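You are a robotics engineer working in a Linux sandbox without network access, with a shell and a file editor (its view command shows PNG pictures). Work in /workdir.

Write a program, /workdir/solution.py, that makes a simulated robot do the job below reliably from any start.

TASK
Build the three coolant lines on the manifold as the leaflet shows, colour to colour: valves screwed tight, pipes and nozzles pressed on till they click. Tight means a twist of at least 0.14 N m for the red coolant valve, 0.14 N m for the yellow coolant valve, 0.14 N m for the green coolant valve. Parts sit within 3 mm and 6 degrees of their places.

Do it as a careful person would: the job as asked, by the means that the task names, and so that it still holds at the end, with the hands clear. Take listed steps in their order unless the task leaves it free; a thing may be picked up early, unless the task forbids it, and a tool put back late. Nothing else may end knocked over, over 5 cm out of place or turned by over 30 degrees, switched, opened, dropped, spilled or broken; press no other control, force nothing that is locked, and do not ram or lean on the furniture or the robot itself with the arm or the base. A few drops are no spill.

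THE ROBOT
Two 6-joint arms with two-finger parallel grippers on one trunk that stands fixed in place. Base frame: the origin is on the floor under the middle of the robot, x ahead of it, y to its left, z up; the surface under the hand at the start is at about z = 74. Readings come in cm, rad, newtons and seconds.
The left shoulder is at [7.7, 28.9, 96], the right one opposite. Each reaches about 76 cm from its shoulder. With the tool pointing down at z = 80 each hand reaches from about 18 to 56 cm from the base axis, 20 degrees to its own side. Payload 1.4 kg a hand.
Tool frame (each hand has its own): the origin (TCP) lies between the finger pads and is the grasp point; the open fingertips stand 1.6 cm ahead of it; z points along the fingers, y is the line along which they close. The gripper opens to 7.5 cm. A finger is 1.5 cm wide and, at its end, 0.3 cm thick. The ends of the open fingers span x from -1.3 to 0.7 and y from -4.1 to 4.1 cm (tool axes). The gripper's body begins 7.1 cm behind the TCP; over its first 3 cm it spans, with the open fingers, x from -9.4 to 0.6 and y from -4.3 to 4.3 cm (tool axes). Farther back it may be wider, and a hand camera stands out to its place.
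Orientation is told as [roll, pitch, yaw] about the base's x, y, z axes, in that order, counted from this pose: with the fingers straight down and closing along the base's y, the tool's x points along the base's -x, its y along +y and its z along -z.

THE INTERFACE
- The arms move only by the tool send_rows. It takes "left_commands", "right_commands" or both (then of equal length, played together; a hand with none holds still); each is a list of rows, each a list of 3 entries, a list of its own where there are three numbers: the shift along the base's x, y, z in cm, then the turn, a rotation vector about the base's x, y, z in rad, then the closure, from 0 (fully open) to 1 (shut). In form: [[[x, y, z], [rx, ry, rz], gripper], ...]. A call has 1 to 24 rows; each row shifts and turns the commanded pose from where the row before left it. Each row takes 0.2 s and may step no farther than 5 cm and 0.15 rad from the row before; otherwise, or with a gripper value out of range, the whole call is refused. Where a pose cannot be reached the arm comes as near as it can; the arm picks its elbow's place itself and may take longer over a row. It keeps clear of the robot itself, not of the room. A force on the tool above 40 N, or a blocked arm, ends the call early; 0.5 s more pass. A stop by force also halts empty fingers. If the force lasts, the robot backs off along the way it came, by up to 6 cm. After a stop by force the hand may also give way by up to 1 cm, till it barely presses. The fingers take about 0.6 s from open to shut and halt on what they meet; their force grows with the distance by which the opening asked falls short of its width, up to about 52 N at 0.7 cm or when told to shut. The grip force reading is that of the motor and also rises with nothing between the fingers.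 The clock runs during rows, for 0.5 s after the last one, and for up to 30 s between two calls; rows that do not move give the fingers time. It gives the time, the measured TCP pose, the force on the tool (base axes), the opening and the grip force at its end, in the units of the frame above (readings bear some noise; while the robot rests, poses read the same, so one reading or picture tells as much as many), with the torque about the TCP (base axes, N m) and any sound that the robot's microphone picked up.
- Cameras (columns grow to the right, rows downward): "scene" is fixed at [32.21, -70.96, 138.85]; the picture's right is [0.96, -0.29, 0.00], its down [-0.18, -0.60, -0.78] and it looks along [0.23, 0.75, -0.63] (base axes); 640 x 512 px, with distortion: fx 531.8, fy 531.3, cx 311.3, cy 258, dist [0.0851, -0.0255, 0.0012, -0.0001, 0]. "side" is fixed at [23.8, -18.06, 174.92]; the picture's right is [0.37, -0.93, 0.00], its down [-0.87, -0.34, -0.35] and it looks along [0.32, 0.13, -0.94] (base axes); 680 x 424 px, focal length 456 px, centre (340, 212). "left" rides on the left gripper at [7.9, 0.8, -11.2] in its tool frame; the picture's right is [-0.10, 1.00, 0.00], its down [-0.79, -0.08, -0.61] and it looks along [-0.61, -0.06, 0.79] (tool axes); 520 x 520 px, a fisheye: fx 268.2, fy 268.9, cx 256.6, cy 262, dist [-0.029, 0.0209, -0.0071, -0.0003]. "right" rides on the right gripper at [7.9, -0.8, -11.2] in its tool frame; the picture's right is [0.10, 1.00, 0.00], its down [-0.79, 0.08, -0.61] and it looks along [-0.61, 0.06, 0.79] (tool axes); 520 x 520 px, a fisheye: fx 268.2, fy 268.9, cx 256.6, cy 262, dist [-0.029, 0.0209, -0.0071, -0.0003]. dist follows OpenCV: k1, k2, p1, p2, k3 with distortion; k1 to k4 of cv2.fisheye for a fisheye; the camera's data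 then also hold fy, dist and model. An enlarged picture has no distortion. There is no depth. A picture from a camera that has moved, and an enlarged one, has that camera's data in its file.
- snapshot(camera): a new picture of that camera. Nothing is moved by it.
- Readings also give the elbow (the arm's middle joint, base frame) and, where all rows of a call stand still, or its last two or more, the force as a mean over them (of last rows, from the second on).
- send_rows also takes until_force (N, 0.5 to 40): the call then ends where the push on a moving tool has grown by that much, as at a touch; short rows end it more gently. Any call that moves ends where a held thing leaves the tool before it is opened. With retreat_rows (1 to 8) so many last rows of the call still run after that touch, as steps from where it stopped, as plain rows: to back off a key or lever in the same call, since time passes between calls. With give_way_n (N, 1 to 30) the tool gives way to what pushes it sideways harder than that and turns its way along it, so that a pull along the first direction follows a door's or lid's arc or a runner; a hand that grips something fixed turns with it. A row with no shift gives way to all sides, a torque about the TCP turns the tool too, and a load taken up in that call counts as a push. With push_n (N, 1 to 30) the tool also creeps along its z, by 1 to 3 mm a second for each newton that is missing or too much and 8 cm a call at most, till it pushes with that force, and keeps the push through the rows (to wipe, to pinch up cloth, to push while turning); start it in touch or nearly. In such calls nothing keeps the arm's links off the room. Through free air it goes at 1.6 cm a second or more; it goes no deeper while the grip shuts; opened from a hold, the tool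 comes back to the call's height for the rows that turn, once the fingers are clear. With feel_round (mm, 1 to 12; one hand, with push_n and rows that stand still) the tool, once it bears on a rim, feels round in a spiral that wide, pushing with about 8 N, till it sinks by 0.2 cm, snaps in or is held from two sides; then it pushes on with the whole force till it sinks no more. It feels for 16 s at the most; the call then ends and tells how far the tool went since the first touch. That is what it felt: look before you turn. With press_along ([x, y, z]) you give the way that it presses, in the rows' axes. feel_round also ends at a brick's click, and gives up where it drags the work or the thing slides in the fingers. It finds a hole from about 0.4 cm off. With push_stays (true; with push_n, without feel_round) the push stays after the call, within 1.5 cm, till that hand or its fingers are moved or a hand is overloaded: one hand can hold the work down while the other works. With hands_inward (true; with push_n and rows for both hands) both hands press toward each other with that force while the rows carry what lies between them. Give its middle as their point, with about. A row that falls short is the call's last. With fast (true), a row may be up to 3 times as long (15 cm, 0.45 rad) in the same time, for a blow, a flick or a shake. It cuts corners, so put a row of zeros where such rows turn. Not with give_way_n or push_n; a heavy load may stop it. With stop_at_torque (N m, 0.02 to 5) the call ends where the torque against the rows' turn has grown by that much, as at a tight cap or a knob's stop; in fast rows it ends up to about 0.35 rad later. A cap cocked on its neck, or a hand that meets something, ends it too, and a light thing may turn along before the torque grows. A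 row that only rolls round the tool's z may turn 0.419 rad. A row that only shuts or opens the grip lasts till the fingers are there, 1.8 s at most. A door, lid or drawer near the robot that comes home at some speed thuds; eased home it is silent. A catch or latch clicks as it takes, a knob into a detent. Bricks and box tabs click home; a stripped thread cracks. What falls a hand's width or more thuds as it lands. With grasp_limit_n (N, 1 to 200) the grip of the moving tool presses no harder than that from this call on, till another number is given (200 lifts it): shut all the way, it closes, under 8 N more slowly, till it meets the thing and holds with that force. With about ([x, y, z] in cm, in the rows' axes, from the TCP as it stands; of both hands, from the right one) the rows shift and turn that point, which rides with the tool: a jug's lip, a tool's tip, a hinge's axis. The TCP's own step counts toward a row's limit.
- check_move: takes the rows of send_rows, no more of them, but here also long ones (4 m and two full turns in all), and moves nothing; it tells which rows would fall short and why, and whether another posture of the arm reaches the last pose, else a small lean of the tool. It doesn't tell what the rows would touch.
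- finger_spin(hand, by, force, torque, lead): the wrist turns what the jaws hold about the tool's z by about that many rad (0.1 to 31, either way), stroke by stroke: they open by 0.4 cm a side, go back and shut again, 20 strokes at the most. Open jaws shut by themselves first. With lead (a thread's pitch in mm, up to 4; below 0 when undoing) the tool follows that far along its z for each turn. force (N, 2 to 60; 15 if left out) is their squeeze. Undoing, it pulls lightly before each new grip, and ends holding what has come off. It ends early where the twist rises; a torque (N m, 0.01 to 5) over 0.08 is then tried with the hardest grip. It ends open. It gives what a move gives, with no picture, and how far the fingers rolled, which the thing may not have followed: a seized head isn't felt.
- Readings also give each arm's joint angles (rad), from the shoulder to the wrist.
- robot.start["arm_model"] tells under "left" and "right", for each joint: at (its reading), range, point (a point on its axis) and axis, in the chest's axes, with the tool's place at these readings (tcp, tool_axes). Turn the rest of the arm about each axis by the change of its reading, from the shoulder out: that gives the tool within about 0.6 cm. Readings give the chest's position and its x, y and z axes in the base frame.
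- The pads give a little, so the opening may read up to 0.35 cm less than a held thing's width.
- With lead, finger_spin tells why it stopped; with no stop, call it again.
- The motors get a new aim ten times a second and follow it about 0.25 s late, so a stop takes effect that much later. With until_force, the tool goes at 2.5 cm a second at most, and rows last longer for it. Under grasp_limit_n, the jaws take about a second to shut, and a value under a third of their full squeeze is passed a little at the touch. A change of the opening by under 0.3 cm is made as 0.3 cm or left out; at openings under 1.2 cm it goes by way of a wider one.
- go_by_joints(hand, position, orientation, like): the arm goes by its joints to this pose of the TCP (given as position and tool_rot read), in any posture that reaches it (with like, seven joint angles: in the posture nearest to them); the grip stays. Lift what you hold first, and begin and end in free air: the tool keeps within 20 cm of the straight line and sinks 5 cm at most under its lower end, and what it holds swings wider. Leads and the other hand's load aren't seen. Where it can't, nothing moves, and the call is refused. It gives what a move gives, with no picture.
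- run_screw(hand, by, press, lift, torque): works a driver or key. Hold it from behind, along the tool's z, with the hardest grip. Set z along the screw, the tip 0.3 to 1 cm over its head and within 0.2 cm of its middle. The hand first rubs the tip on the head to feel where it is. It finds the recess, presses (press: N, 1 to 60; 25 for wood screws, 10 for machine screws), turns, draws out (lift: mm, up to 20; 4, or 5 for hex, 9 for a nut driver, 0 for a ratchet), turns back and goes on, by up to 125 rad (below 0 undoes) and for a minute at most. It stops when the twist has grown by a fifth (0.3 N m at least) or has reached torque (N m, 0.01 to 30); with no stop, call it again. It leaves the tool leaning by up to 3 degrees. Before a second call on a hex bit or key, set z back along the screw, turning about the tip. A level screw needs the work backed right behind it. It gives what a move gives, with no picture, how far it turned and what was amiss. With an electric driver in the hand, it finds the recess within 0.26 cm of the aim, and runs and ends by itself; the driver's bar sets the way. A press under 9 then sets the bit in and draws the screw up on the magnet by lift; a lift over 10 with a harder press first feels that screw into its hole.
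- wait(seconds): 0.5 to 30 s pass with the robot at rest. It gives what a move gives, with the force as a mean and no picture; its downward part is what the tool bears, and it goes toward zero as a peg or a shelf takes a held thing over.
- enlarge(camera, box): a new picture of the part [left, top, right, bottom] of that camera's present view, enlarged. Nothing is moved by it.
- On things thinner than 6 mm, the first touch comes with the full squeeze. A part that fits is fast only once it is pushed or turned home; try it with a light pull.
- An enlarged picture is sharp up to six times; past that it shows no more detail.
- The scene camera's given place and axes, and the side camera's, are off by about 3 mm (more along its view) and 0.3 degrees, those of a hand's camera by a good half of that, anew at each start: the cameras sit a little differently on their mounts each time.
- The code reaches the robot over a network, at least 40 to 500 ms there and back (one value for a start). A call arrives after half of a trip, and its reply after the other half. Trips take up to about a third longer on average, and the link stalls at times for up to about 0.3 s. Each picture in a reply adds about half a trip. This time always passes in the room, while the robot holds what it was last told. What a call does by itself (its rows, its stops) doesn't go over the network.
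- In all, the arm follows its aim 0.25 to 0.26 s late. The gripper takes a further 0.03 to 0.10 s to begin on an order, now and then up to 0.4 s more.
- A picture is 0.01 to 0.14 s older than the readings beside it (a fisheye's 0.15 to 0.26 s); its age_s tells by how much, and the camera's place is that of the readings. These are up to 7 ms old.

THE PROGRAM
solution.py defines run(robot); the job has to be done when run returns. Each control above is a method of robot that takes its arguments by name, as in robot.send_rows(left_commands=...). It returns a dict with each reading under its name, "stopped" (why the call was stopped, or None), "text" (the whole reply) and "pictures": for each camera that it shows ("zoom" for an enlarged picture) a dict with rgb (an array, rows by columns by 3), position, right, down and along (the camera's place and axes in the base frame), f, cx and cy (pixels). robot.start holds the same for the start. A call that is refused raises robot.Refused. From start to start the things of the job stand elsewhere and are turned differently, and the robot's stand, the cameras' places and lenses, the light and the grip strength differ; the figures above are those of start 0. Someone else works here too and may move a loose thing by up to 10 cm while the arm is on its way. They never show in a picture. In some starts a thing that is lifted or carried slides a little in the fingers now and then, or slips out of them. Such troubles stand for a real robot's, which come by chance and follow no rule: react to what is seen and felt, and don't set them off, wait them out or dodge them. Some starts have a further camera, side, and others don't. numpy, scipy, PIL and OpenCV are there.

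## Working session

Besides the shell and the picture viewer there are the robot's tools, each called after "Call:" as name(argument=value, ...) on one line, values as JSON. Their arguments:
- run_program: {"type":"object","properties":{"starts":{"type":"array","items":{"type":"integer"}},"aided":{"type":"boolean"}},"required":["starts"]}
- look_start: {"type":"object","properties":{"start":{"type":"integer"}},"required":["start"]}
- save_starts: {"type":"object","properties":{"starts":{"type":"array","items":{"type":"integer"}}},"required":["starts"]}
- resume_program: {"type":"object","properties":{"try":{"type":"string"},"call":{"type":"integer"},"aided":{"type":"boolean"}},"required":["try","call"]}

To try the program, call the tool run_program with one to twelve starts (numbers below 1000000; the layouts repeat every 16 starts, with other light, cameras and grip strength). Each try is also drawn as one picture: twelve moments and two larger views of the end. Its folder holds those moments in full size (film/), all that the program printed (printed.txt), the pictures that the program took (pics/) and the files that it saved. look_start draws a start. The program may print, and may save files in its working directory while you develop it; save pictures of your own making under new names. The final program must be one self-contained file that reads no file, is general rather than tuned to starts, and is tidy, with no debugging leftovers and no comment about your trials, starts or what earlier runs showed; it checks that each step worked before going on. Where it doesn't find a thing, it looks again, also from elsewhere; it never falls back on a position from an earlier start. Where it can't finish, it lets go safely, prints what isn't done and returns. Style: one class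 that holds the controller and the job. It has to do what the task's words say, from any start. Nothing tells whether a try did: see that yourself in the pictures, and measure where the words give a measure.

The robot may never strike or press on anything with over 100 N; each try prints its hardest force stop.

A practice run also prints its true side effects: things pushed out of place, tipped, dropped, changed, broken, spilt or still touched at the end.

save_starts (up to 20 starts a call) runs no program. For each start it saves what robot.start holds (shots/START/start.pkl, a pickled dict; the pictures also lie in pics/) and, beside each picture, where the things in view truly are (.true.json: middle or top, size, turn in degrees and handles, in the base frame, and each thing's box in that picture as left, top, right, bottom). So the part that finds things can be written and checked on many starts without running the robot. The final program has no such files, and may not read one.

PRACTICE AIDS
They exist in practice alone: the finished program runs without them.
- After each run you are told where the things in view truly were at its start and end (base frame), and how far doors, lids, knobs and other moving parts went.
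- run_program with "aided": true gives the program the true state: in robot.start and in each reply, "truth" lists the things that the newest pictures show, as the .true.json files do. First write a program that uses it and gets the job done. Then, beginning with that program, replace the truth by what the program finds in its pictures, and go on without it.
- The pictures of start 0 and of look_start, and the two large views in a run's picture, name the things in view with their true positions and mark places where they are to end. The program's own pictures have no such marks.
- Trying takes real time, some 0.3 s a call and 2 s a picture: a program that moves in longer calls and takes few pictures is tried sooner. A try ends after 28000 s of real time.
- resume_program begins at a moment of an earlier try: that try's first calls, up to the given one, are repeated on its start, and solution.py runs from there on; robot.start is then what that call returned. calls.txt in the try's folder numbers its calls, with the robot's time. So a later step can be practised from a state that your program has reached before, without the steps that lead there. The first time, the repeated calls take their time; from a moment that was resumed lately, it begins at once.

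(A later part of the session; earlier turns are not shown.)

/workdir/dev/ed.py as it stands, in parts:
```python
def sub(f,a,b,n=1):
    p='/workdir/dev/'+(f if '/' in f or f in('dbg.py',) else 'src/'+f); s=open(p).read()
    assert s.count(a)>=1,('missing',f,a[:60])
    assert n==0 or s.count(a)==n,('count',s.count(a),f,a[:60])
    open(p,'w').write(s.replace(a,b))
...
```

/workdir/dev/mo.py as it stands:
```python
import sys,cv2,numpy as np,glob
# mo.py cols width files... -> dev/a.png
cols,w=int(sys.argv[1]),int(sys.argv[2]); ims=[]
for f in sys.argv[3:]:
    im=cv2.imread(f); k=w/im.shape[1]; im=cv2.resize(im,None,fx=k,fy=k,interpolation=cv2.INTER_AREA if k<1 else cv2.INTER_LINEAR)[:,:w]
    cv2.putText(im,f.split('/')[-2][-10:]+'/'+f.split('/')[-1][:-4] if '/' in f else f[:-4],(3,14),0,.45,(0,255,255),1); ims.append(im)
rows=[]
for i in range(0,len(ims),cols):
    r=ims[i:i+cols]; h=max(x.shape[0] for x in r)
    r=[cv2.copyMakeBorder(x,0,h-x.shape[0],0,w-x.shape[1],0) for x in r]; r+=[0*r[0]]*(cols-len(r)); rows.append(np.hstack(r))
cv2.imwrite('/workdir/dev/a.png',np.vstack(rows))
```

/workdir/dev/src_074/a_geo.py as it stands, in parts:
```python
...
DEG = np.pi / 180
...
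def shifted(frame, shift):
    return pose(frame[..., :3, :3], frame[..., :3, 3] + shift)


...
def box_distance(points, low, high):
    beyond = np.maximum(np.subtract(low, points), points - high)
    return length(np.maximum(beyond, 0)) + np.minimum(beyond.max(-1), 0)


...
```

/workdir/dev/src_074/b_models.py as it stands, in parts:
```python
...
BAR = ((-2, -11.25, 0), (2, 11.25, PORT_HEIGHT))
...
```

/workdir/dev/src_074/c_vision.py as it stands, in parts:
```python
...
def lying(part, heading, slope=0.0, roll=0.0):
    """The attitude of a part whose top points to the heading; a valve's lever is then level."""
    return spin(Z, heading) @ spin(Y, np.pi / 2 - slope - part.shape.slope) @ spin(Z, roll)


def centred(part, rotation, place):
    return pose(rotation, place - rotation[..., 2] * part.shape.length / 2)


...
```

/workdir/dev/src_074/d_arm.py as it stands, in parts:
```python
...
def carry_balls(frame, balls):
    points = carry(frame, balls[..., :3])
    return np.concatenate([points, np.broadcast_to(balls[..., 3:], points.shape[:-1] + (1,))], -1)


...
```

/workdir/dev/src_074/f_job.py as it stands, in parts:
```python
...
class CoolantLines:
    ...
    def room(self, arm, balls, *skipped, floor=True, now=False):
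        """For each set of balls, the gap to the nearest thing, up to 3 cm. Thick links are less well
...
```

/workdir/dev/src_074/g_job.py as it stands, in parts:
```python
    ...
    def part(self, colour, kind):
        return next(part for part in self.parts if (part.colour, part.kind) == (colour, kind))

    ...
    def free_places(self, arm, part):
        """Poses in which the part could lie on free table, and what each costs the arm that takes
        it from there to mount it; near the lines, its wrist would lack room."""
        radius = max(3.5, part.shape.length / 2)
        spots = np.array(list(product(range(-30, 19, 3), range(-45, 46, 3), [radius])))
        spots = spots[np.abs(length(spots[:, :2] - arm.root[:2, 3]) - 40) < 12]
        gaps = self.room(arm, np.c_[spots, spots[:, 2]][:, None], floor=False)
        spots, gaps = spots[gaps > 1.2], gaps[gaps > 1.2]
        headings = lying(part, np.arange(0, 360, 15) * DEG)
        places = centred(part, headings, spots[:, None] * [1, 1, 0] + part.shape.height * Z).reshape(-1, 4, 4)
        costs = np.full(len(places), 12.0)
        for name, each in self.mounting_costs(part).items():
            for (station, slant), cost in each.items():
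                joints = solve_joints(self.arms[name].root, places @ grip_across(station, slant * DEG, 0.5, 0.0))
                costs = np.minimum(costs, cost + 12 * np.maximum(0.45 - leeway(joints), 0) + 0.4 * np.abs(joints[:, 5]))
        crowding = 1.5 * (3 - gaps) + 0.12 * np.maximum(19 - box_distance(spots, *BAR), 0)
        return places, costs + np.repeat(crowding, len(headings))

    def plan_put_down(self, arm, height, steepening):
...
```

```bash
cd /workdir/runs; ls 074_start366 | head; for s in 366 370; do echo == $s; grep -n -i -E 'left the tool|thud|stopped|heard' 074_start$s/calls.txt | cut -c1-200 | head -20; head -5 074_start$s/calls.txt | cut -c1-200; done; cat /workdir/dev/src/e_grips.py
```

```text
calls.txt
film
film.png
pics
printed.txt
solution.py
== 366
1 0.1 s snapshot
2 0.4 s snapshot
3 3.2 s wait
4 4.0 s go_by_joints
5 6.1 s send_rows
== 370
1 0.1 s snapshot
2 0.4 s snapshot
3 2.8 s wait
4 3.6 s go_by_joints
5 6.1 s send_rows


# ---------------------------------------------------------------- grips
# A grip is the tool's pose in the part's frame. Across the part it has a station (the height on
# the part), a slant (from the foot's direction to the fingers') and a depth (of the part's axis
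# ahead of the TCP).

MOUNTING_GRIPS = {
    'valve': ((3.1, 3.5), (60, 52, 68, 75, 45)),
    'pipe': ((4.85, 2.85, 6.85), (70, 62, 78, 55, 86)),
    'nozzle': ((0.9,), (80, 72, 88, 64, 96)),
}
SLIDES = np.array([pose(spin(Y, angle * DEG), [x, 0, z]) for angle, x, z in
                   product(range(-45, 46, 15), np.arange(-1.5, 1.6, 0.5), np.arange(-1, 1.6, 0.5))])


def grip_across(station, slant, depth, roll):
    rotation = spin(Z, roll) @ spin(Y, np.pi - slant)
    return pose(rotation, np.multiply.outer(station, Z) - rotation[..., 2] * np.asarray(depth)[..., None])


def leaning(arm, part, aside, lean, roll):
    """Attitudes of a hand that leans toward the part from the arm's shoulder, or from beside it."""
    bearing = np.arctan2(*(middle(part) - arm.root[:3, 3])[1::-1])
    return spin(Z, bearing + aside) @ spin(Y, np.pi - lean) @ spin(Z, roll)


def rolls_for(part, tilts):
    """Directions round the part to come from, with a cost: from above if it lies, any if it stands."""
    down = -part.frame[2, :3]
    if abs(down[2]) > 0.8:
        rolls = np.arange(0, 360, 15) * DEG
        costs = np.zeros(len(rolls))
    else:
        tilts = np.array(tilts) * DEG
        rolls, costs = np.arctan2(down[1], down[0]) + tilts, 3 * np.abs(tilts)
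    if part.kind == 'valve':
        costs = costs + 3 * np.minimum(np.abs(np.sin(rolls)), 0.2 + 0.5 * np.abs(np.cos(rolls)))
    return list(zip(rolls, costs))


def width_in(part, grips, margin):
    """The part's reach to either side of the jaws' middle, where fingers that are larger by the
    margin pass it."""
    x, y, z, radius = np.moveaxis(carry_balls(inverse(grips), part_balls(part)), -1, 0)
    reach = margin + 0.5 * radius
    passed = (x < 0.75 + reach) & (x > np.minimum(z, 1.6) * 0.9 - 1.8 - reach) & (z < 1.6 + reach)
    return np.array([np.max((y + radius) * passed, -1), np.max((radius - y) * passed, -1)])


def centred_grips(part, grips, costs):
    """These grips, each centred on the part's width. They cost more where that width is in doubt."""
    least, (ahead, behind), most = (width_in(part, grips, margin) for margin in (-0.25, 0, 0.25))
    doubts = (most - least).sum(0)
    return Record(poses=shifted(grips, grips[:, :3, 1] * (ahead - behind)[:, None] / 2), widths=ahead + behind,
                  doubts=doubts, costs=costs + doubts)


def grips_from(part, choices):
    """Grips for rows of (station, slant, depth, roll, cost)."""
    station, slant, depth, roll, costs = np.transpose(choices)
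    return centred_grips(part, grip_across(station, slant, depth, roll), costs)


def mounting_grips(part, mount_costs):
    """Grips that the part can be mounted with, given the cost of that by station and slant. The
    fingers should not catch a nozzle's flare, which would tip it in the push."""
    grips = grips_from(part, [(station, slant * DEG, depth, roll, cost + extra + 0.8 * depth)
                              for (station, slant), cost in mount_costs.items()
                              for roll, extra in rolls_for(part, (0, -12, 12, -24, 24))
                              for depth in (0.2, 0.45, 0.7, 0.95)])
    grips.costs += (part.kind == 'nozzle') * (grips.widths > 2.5)
    return grips


def moving_grips(part):
    """Any grips that the part can be moved with: across it or, if it is short, end to end."""
    top, half = part.shape.length, part.shape.length / 2
    stations = {'valve': (0.55, 1.5, 3.0, 3.6, top - 0.65), 'nozzle': (0.4, 0.8, half + 0.5, top - 0.5),
                'pipe': (0.7, 2.85, 4.85, top - 1.85, top - 0.65)}[part.kind]
    grips = grips_from(part, [(station, slant * DEG, depth, roll, extra + depth + abs(slant - 90) / 60
                               + 0.2 * abs(station - half))
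                              for station in stations for slant in range(30, 151, 10) for depth in (0.3, 0.7, 1.05)
                              for roll, extra in rolls_for(part, (0, -12, 12, -24, 24, -36, 36))])
    both = [grips, Record(**{**vars(grips), 'poses': grips.poses @ pose(spin(Z, np.pi))})]
    if top < 6:
        rotations = np.array([spin(Z, roll) @ spin(Y, np.pi / 2) @ spin(Z, side * np.pi / 2)
                              for roll, _ in rolls_for(part, range(-60, 61, 10)) for side in (-1, 1)])
        both += [Record(poses=pose(rotations, half * Z - depth * rotations[..., 2]),
                        widths=np.full(len(rotations), top), doubts=np.zeros(len(rotations)),
                        costs=np.full(len(rotations), 2.5 + depth))
                 for depth in (0.3, 0.7, 1.05)]
    return Record(**{key: np.concatenate([vars(each)[key] for each in both]) for key in vars(grips)})


def pinches(part, arm, choices):
    """Grips at any angle to the part, with the jaws level or aslant: good enough to drag it by. Gives
    those within reach, and their rows of (aside, lean, roll, station, depth, rise)."""
    aside, lean, roll, station, depth, rise = choices.T
    rotations = leaning(arm, part, aside, lean, roll / np.maximum(lean, 0.25))
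    points = carry(part.frame, np.outer(station, Z)) + np.outer(rise, Z)
    hands = pose(rotations, points - depth[:, None] * rotations[..., 2])
    skews = np.abs(rotations[..., 1] @ part.frame[:3, 2])
    costs = depth + 3 * rise + 2 * np.abs(roll) + 2 * skews + 0.4 * np.abs(station - part.shape.length / 2)
    kept = np.flatnonzero(leeway(solve_joints(arm.root, hands)) > 0)[:8000]
    return centred_grips(part, inverse(part.frame) @ hands[kept], costs[kept]), choices[kept]
```

View /workdir/runs/074_start366/film.png

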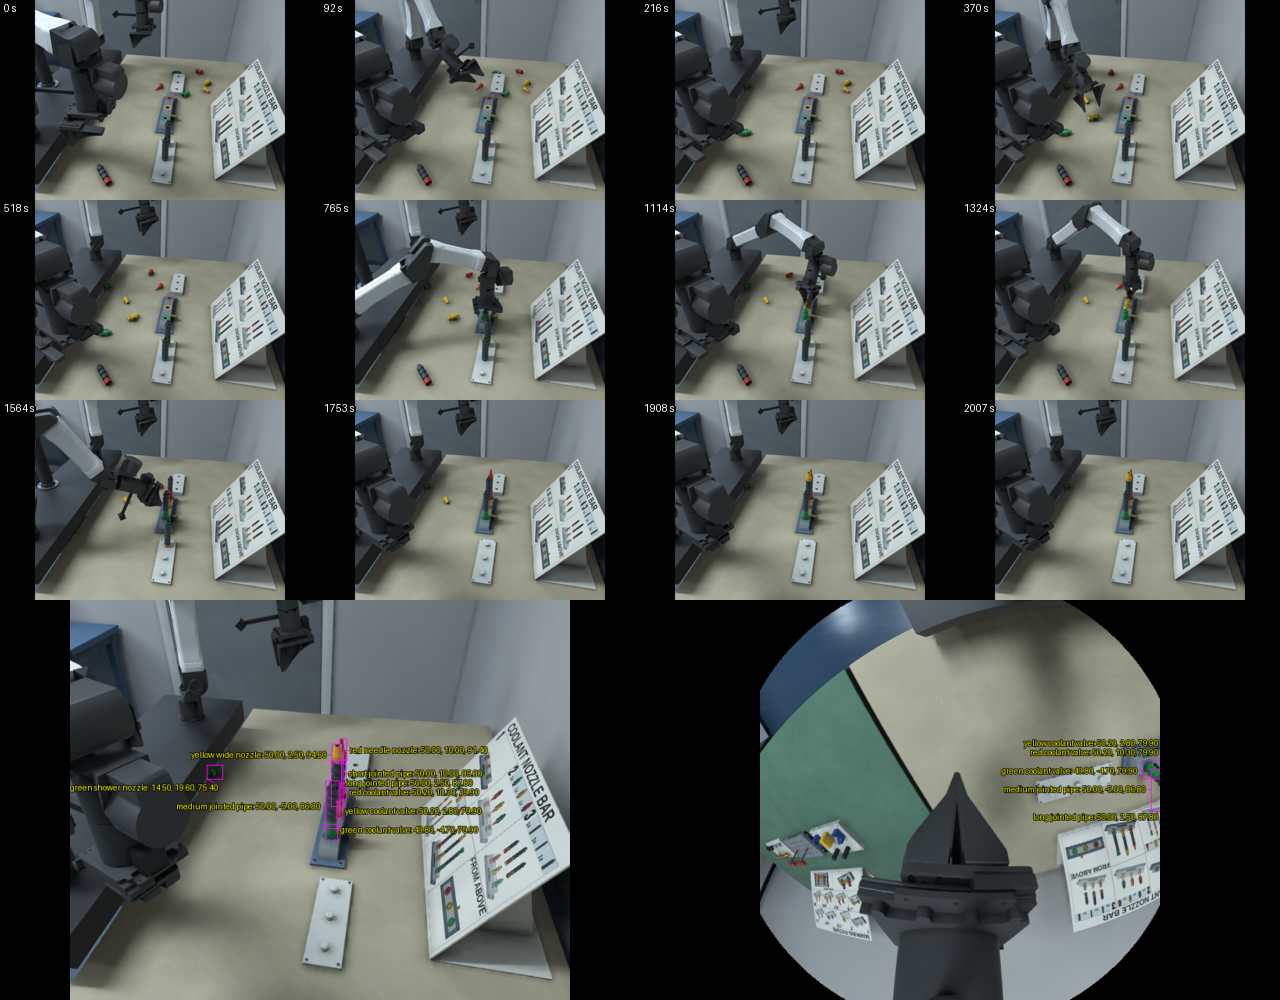

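View /workdir/runs/074_start370/film.png

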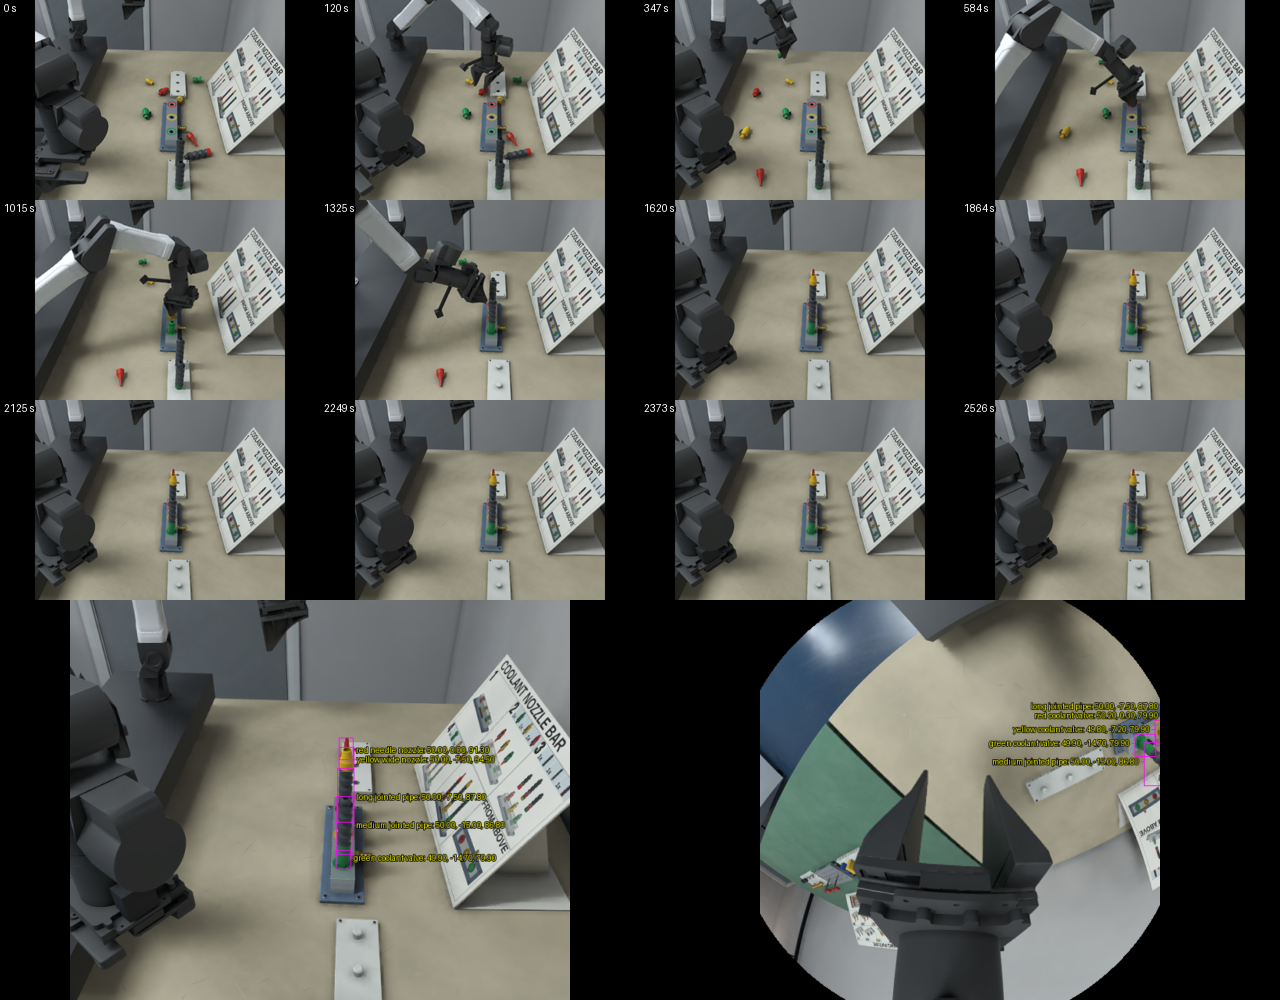

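```bash
cd /workdir/dev; python3 - <<'E'
from ed import *
sub('g_job.py','''        gaps = self.room(arm, np.c_[spots, spots[:, 2]][:, None], floor=False)
        spots, gaps = spots[gaps > 1.2], gaps[gaps > 1.2]
        headings = lying(part, np.arange(0, 360, 15) * DEG)
        places = centred(part, headings, spots[:, None] * [1, 1, 0] + part.shape.height * Z).reshape(-1, 4, 4)
        costs = np.full(len(places), 12.0)
''','''        gaps = self.room(arm, np.c_[spots, spots[:, 2]][:, None], floor=False)
        crowding = 1.5 * (3 - gaps) + 0.12 * np.maximum(19 - box_distance(spots, *BAR), 0)
        headings = lying(part, np.arange(0, 360, 15) * DEG)
        places = centred(part, headings, spots[:, None] * [1, 1, 0] + part.shape.height * Z).reshape(-1, 4, 4)
        axis = part.shape.length / 2 + np.linspace(-1, 1, 5) * (radius - 3.5)
        gaps = self.room(arm, carry_balls(shifted(places, 2.3 * Z), np.c_[np.outer(axis, Z), [3.5] * 5]), floor=False)
        kept = gaps >= min(1.2, np.sort(gaps)[-100])
        places, costs = places[kept], np.full(kept.sum(), 12.0)
''')
sub('g_job.py','''        crowding = 1.5 * (3 - gaps) + 0.12 * np.maximum(19 - box_distance(spots, *BAR), 0)
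        return places, costs + np.repeat(crowding, len(headings))
''','''        return places, costs + np.repeat(crowding, len(headings))[kept]
''')
E
cat t49.py; cd ../runs; ls 074_start370/pics | sed -n '1,3p'; python3 - <<'E'
import json,glob,re,os
for s,(a,b) in ((366,(95,215)),(370,(1330,1640))):
    calls={}
    for l in open(f'074_start{s}/calls.txt'):
        w=l.split(); calls[int(w[0])]=(float(w[1]),w[3])
    print(s)
    out=[]
    for n,(t,k) in calls.items():
        if a<t<b: out.append(f"{n}:{t:.0f}{k[0] if k!='snapshot' else 'P'}")
    print(' '.join(out))
E
ls 074_start370/pics | wc -l;  ls 074_start366/pics | sed -n '60,70p'
```

```text
exec(open('/workdir/dev/lib.py').read())
for run in ('072_start348', '072_start359', '072_start349', '070_start243'):
    job = state(run, '01'); v = max(job.known_parts(), key=job.remoteness); print('==', run, pp(v), job.remoteness(v))
    for clear in (0, 1):
        if clear:
            for p in job.known_parts(v):
                if p.kind != 'pipe': p.frame = None
        t = time.process_time(); plan = job.plan_hook(v); print(plan and plan.pipe.colour, plan and pl(plan, plan.pipe), '%.1fs' % (time.process_time() - t))
000_left.json
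000_left.png
000_right.json
366
64:95w 65:96g 66:102s 67:102s 68:104w 69:104P 70:105w 71:106g 72:110s 73:111w 74:111P 75:112P 76:113P 77:114P 78:116P 79:117P 80:118P 81:119P 82:121P 83:122P 84:123P 85:124P 86:126s 87:128w 88:128g 89:131s 90:132s 91:133w 92:134e 93:134e 94:134P 95:135e 96:137s 97:138w 98:138e 99:138e 100:139P 101:139e 102:141s 103:142s 104:143s 105:144s 106:145s 107:146s 108:147s 109:149s 110:150s 111:151w 112:152P 113:152e 114:152e 115:152e 116:154w 117:155g 118:161s 119:162s 120:164s 121:165s 122:166s 123:168s 124:169w 125:169P 126:170P 127:171P 128:172P 129:175s 130:176w 131:177g 132:181s 133:182s 134:183w 135:183e 136:183e 137:184P 138:184e 139:186s 140:187w 141:188e 142:188e 143:188P 144:188e 145:190s 146:191s 147:192s 148:193s 149:194s 150:195s 151:196s 152:197s 153:198s 154:200s 155:201w 156:201P 157:201e 158:202e 159:202e 160:204w 161:205g 162:208s 163:209w 164:210g 165:214s 166:215w
370
985:1335s 986:1336s 987:1336s 988:1338w 989:1338e 990:1338e 991:1338P 992:1339e 993:1340s 994:1342w 995:1342e 996:1342e 997:1342P 998:1343e 999:1344s 1000:1345s 1001:1347s 1002:1348s 1003:1348s 1004:1350s 1005:1351s 1006:1352w 1007:1352P 1008:1352e 1009:1353e 1010:1353e 1011:1354w 1012:1355g 1013:1361s 1014:1363s 1015:1364w 1016:1364P 1017:1364e 1018:1365e 1019:1365e 1020:1367s 1021:1368s 1022:1369w 1023:1369P 1024:1369e 1025:1369e 1026:1370e 1027:1371s 1028:1372s 1029:1373s 1030:1374s 1031:1378s 1032:1379s 1033:1380s 1034:1382s 1035:1383w 1036:1383P 1037:1384e 1038:1384e 1039:1384e 1040:1385P 1041:1385P 1042:1387w 1043:1388g 1044:1393s 1045:1395s 1046:1396w 1047:1397g 1048:1399s 1049:1400s 1050:1401w 1051:1401e 1052:1401e 1053:1402P 1054:1402e 1055:1404s 1056:1405w 1057:1405e 1058:1405e 1059:1405P 1060:1406e 1061:1407s 1062:1408s 1063:1409s 1064:1410s 1065:1411s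 1066:1412s 1067:1413s 1068:1414s 1069:1416s 1070:1417w 1071:1417P 1072:1417e 1073:1417e 1074:1418e 1075:1419w 1076:1420g 1077:1422s 1078:1424w 1079:1424g 1080:1426s 1081:1427w 1082:1427P 1083:1428e 1084:1428e 1085:1429P 1086:1429e 1087:1429e 1088:1431s 1089:1432w 1090:1433g 1091:1436s 1092:1437s 1093:1438w 1094:1438e 1095:1438e 1096:1439P 1097:1439e 1098:1441s 1099:1442w 1100:1442e 1101:1443e 1102:1443P 1103:1444e 1104:1445s 1105:1446s 1106:1447s 1107:1448s 1108:1449s 1109:1450s 1110:1452s 1111:1453w 1112:1453P 1113:1454e 1114:1454e 1115:1454e 1116:1456w 1117:1456g 1118:1462s 1119:1463w 1120:1464P 1121:1464e 1122:1464e 1123:1464e 1124:1466s 1125:1467s 1126:1468s 1127:1469s 1128:1470w 1129:1470P 1130:1470e 1131:1471e 1132:1471e 1133:1472s 1134:1473s 1135:1475s 1136:1476s 1137:1480s 1138:1481s 1139:1482s 1140:1484s 1141:1485w 1142:1486P 1143:1486e 1144:1486e 1145:1486e 1146:1487P 1147:1487e 1148:1487e 1149:1488P 1150:1488e 1151:1489e 1152:1490w 1153:1491g 1154:1495s 1155:1497w 1156:1497P 1157:1497e 1158:1497e 1159:1498P 1160:1498e 1161:1499e 1162:1500w 1163:1501g 1164:1504s 1165:1505w 1166:1506P 1167:1506e 1168:1506e 1169:1506e 1170:1508w 1171:1509g 1172:1512s 1173:1513w 1174:1514g 1175:1517s 1176:1518w 1177:1518P 1178:1519e 1179:1519e 1180:1519e 1181:1520e 1182:1521e 1183:1521e 1184:1522w 1185:1523g 1186:1526s 1187:1527w 1188:1528g 1189:1531s 1190:1532w 1191:1533P 1192:1533e 1193:1533e 1194:1535w 1195:1536g 1196:1539s 1197:1540w 1198:1541g 1199:1544s 1200:1545w 1201:1546P 1202:1546e 1203:1546e 1204:1548w 1205:1549g 1206:1552s 1207:1553w 1208:1554g 1209:1559s 1210:1560w 1211:1560P 1212:1560e 1213:1560e 1214:1562w 1215:1563g 1216:1568s 1217:1570w 1218:1570g 1219:1573s 1220:1574w 1221:1575P 1222:1575e 1223:1575e 1224:1577w 1225:1578g 1226:1581s 1227:1582w 1228:1583g 1229:1585s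 1230:1586w 1231:1586P 1232:1587e 1233:1587e 1234:1589w 1235:1590g 1236:1592s 1237:1593w 1238:1594g 1239:1598s 1240:1599w 1241:1600P 1242:1600e 1243:1600e 1244:1602w 1245:1603g 1246:1606s 1247:1607w 1248:1607P 1249:1608e 1250:1608e 1251:1610w 1252:1611g 1253:1616s 1254:1617s 1255:1618w 1256:1618P 1257:1618e 1258:1619e 1259:1620P 1260:1620e 1261:1620e 1262:1621P 1263:1621e 1264:1621e 1265:1622P 1266:1622e 1267:1623e 1268:1624w 1269:1625g 1270:1628s 1271:1630w 1272:1630P 1273:1630e 1274:1630e 1275:1632w 1276:1633g 1277:1636s 1278:1637w 1279:1638g
1596
039_scene.png
046_right.json
046_right.png
053_right.json
053_right.png
060_right.json
060_right.png
070_left.json
070_left.png
076_left.json
076_left.png
```

```bash
cd /workdir/runs; ls 074_start366/pics | grep -E '^(15[5-9]|16[0-9])_.*png'; ls 074_start370/pics | grep -E '^(10[78][0-9])_.*png'; cd ../dev; python3 mo.py 4 330 ../runs/074_start366/pics/15[6-9]_*.png ../runs/074_start370/pics/107[1-4]_*.png ../runs/074_start370/pics/108[25]_*.png; cat lib.py | head -30; for f in ../runs/074_start366/pics/156_*.json ../runs/074_start370/pics/1071_*.json; do cat $f | tr -d '\n ' | cut -c1-300; echo; done
```

```text
156_zoom.png
157_zoom.png
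158_left.png
159_zoom.png
162_zoom.png
163_zoom.png
164_left.png
165_zoom.png
1070_zoom.png
1071_zoom.png
1072_zoom.png
1076_right.png
1077_zoom.png
1078_zoom.png
1079_zoom.png
1089_right.png
import glob,pickle,json,sys,time,os
os.makedirs('/tmp/w',exist_ok=True); _src=''.join(open(f).read() for f in sorted(glob.glob('/workdir/dev/src/*.py'))); open('/tmp/w/all.py','w').write(_src); exec(compile(_src,'/tmp/w/all.py','exec'))
os.makedirs('/tmp/w',exist_ok=True); _cwd=os.getcwd(); os.chdir('/tmp/w'); exec(compile(open('/workdir/dev/dbg.py').read(),'dbg','exec')); LOG=sys.stdout
def truth(s):
    T={}
    for f in glob.glob(f'/workdir/shots/{s%16}/pics/*.true.json'):
        for t in json.load(open(f))['things']:
            n=t['name'].split(); key=({'short':'red','long':'yellow','medium':'green'}.get(n[0],n[0]),n[-1]); T[key]=t
    return T
def true_bench(s):
    t=truth(s)['yellow','pipe']; R=spin(Z,(t['yaw']+90)*DEG); return pose(R,np.r_[t['centre'][:2],74]-R@[2.5,-19.9,0])
def state(run,tag): return Dbg.load(None,glob.glob(f'/workdir/runs/{run}/state_{tag}.pkl')[0])
def picfile(run,name):
    d=json.load(open(f'/workdir/runs/{run}/pics/{name}.json')); d['rgb']=cv2.imread(f'/workdir/runs/{run}/pics/{name}.png')[:,:,::-1].copy(); return d
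def fixed_view(job,run,name):
    d=picfile(run,name); cam=min(job.fixed_cameras,key=lambda c: length(carry(job.bench,job.lenses[c].frame[:3,3])-d['position']))
    return make_view(d,job.lenses[cam].frame,cam)
{"position":[24.93,3.28,187.29],"right":[-0.0259,-0.9997,0.0],"down":[-0.9814,0.0254,-0.1902],"along":[0.1902,-0.0049,-0.9817],"f":3390.4,"cx":808.8,"cy":501.6,"age_s":0.043}

{"position":[12.97,-8.59,182.51],"right":[0.3704,-0.9289,0.0],"down":[-0.8924,-0.3559,-0.2774],"along":[0.2577,0.1028,-0.9607],"f":2821.2,"cx":151.1,"cy":568.2,"age_s":0.032}

[ WARN:0@0.118] global loadsave.cpp:275 findDecoder imread_('../runs/074_start370/pics/108[25]_*.png'): can't open/read file: check file path/integrity
Traceback (most recent call last):
  File "/workdir/dev/mo.py", line 5, in <module>
    im=cv2.imread(f); k=w/im.shape[1]; im=cv2.resize(im,None,fx=k,fy=k,interpolation=cv2.INTER_AREA if k<1 else cv2.INTER_LINEAR)[:,:w]
                          ^^^^^^^^
AttributeError: 'NoneType' object has no attribute 'shape'
```

View /workdir/dev/a.png

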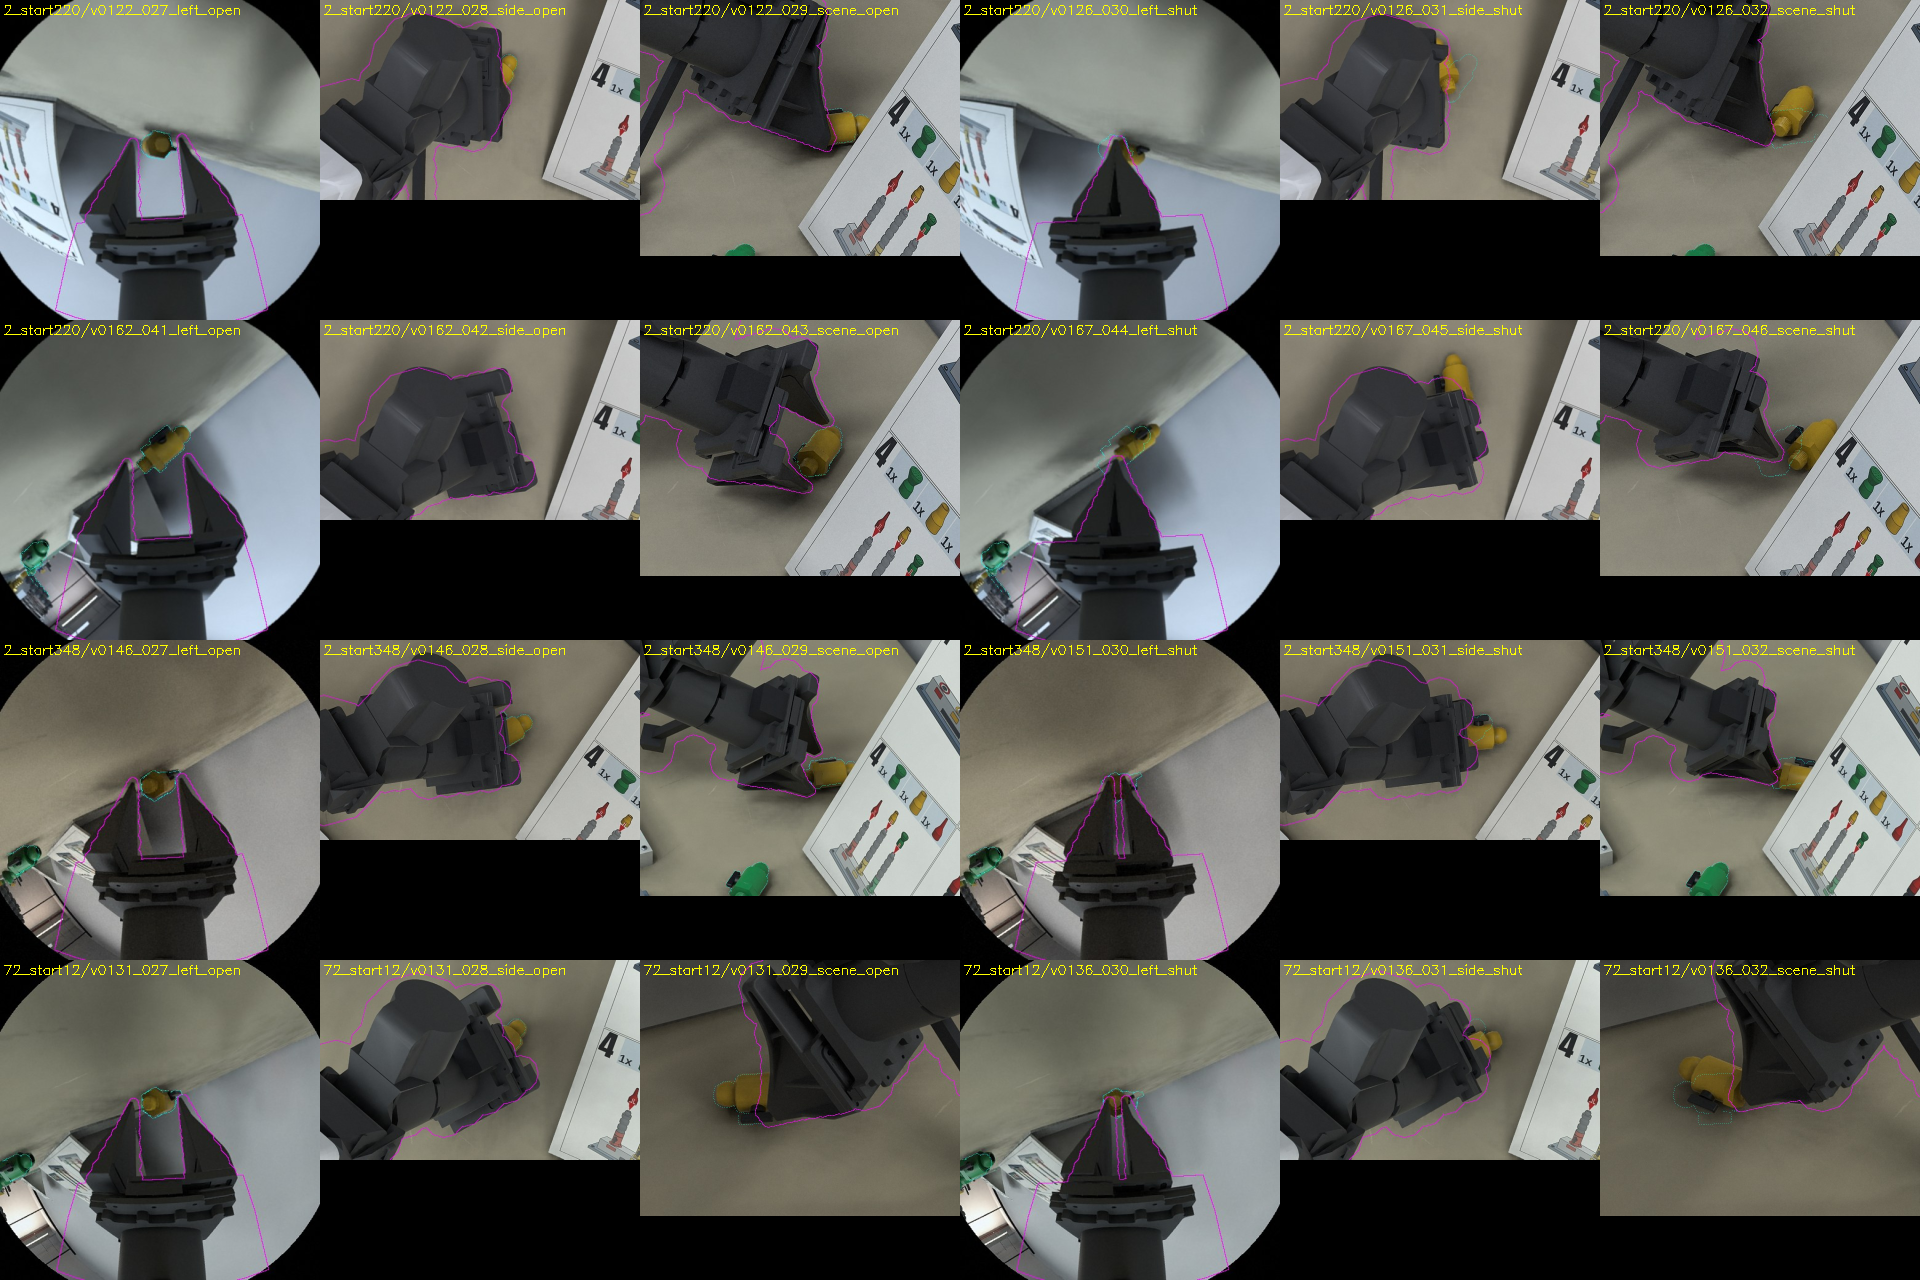

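```bash
cd /workdir/runs; ls 074_start366/pics | grep -E '^(16[2-9]|17[0-9]|18[0-3])_.*png' | tr '\n' ' '; ls 074_start370/pics | grep -E '^(10[789][0-9])_.*png' | tr '\n' ' '; cd ../dev; python3 mo.py 4 330 ../runs/074_start366/pics/164_*.png ../runs/074_start366/pics/16[5-7]_*.png ../runs/074_start370/pics/107[6-9]_*.png ../runs/074_start370/pics/1089_*.png; for f in ../runs/074_start366/pics/164_*.json ../runs/074_start370/pics/1076_*.json; do cat $f | tr -d '\n ' | cut -c1-200; echo; done
```

```text
162_zoom.png 163_zoom.png 164_left.png 165_zoom.png 178_left.png 179_zoom.png 180_zoom.png 181_zoom.png 1070_zoom.png 1071_zoom.png 1072_zoom.png 1076_right.png 1077_zoom.png 1078_zoom.png 1079_zoom.png 1089_right.png 1090_zoom.png 1091_zoom.png 1092_zoom.png 1093_side.png 1094_scene.png {"position":[47.89,25.6,87.73],"right":[0.6132,0.785,0.0883],"down":[0.3925,-0.3998,0.8284],"along":[0.6855,-0.4732,-0.5533],"f":268.2,"cx":256.6,"cy":262.0,"fy":268.9,"dist":[-0.029,0.0209,-0.0071,-0

{"position":[38.41,-5.22,86.87],"right":[-0.4082,0.9099,-0.0739],"down":[-0.4766,-0.1434,0.8673],"along":[0.7786,0.3892,0.4922],"f":268.2,"cx":256.6,"cy":262.0,"fy":268.9,"dist":[-0.029,0.0209,-0.0071
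```

View /workdir/dev/a.png

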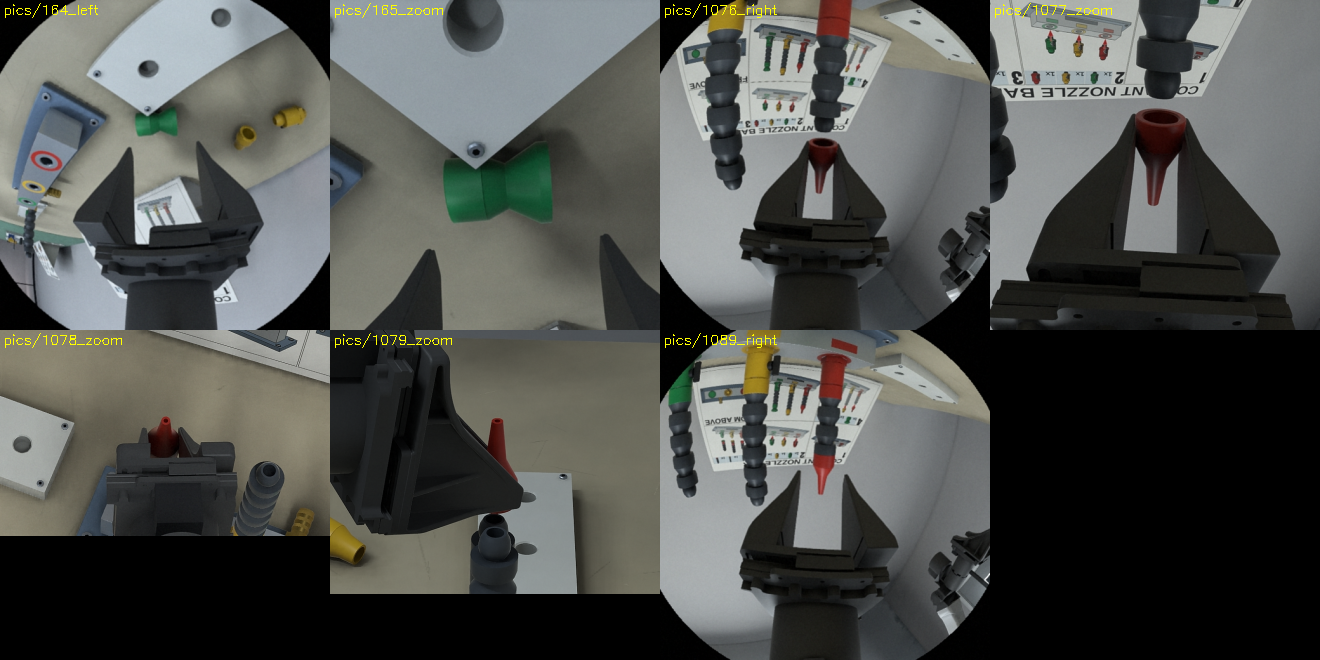

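```bash
cd /workdir/runs; ls 074_start370/pics | grep -E '^(11[0-4][0-9])_.*png' | tr '\n' ' '; echo; L=$(ls 074_start370/pics/11[1-4]?_left.png | tr '\n' ' '); echo $L; cd ../dev; python3 mo.py 4 330 ../runs/074_start366/pics/17[89]_*.png ../runs/074_start366/pics/18[01]_*.png $(ls ../runs/074_start370/pics/11[23]?_*.png | tail -8); for f in ../runs/074_start366/pics/178_*.json ../runs/074_start370/pics/11[123]?_left.json; do cat $f | tr -d '\n ' | cut -c1-140; echo; done
```

```text
1104_zoom.png 1105_zoom.png 1106_left.png 1107_zoom.png 1110_zoom.png 1111_zoom.png 1112_left.png 1113_zoom.png 1124_left.png 1125_zoom.png 1126_zoom.png 1127_zoom.png 1135_side.png 1136_zoom.png 1137_zoom.png 1138_scene.png 1139_zoom.png 1140_zoom.png 1147_zoom.png 1148_zoom.png 1149_left.png 
074_start370/pics/1112_left.png 074_start370/pics/1124_left.png 074_start370/pics/1149_left.png
{"position":[47.78,25.57,88.02],"right":[0.6177,0.781,0.0922],"down":[0.3961,-0.4102,0.8215],"along":[0.6794,-0.4709,-0.5627],"f":268.2,"cx"

{"position":[27.58,36.82,91.31],"right":[-0.1811,0.9819,-0.0559],"down":[0.8514,0.1849,0.4908],"along":[0.4922,0.0413,-0.8695],"f":268.2,"cx

{"position":[27.62,36.88,92.17],"right":[-0.177,0.9824,-0.0598],"down":[0.8449,0.1829,0.5028],"along":[0.5049,0.0384,-0.8623],"f":268.2,"cx"
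```

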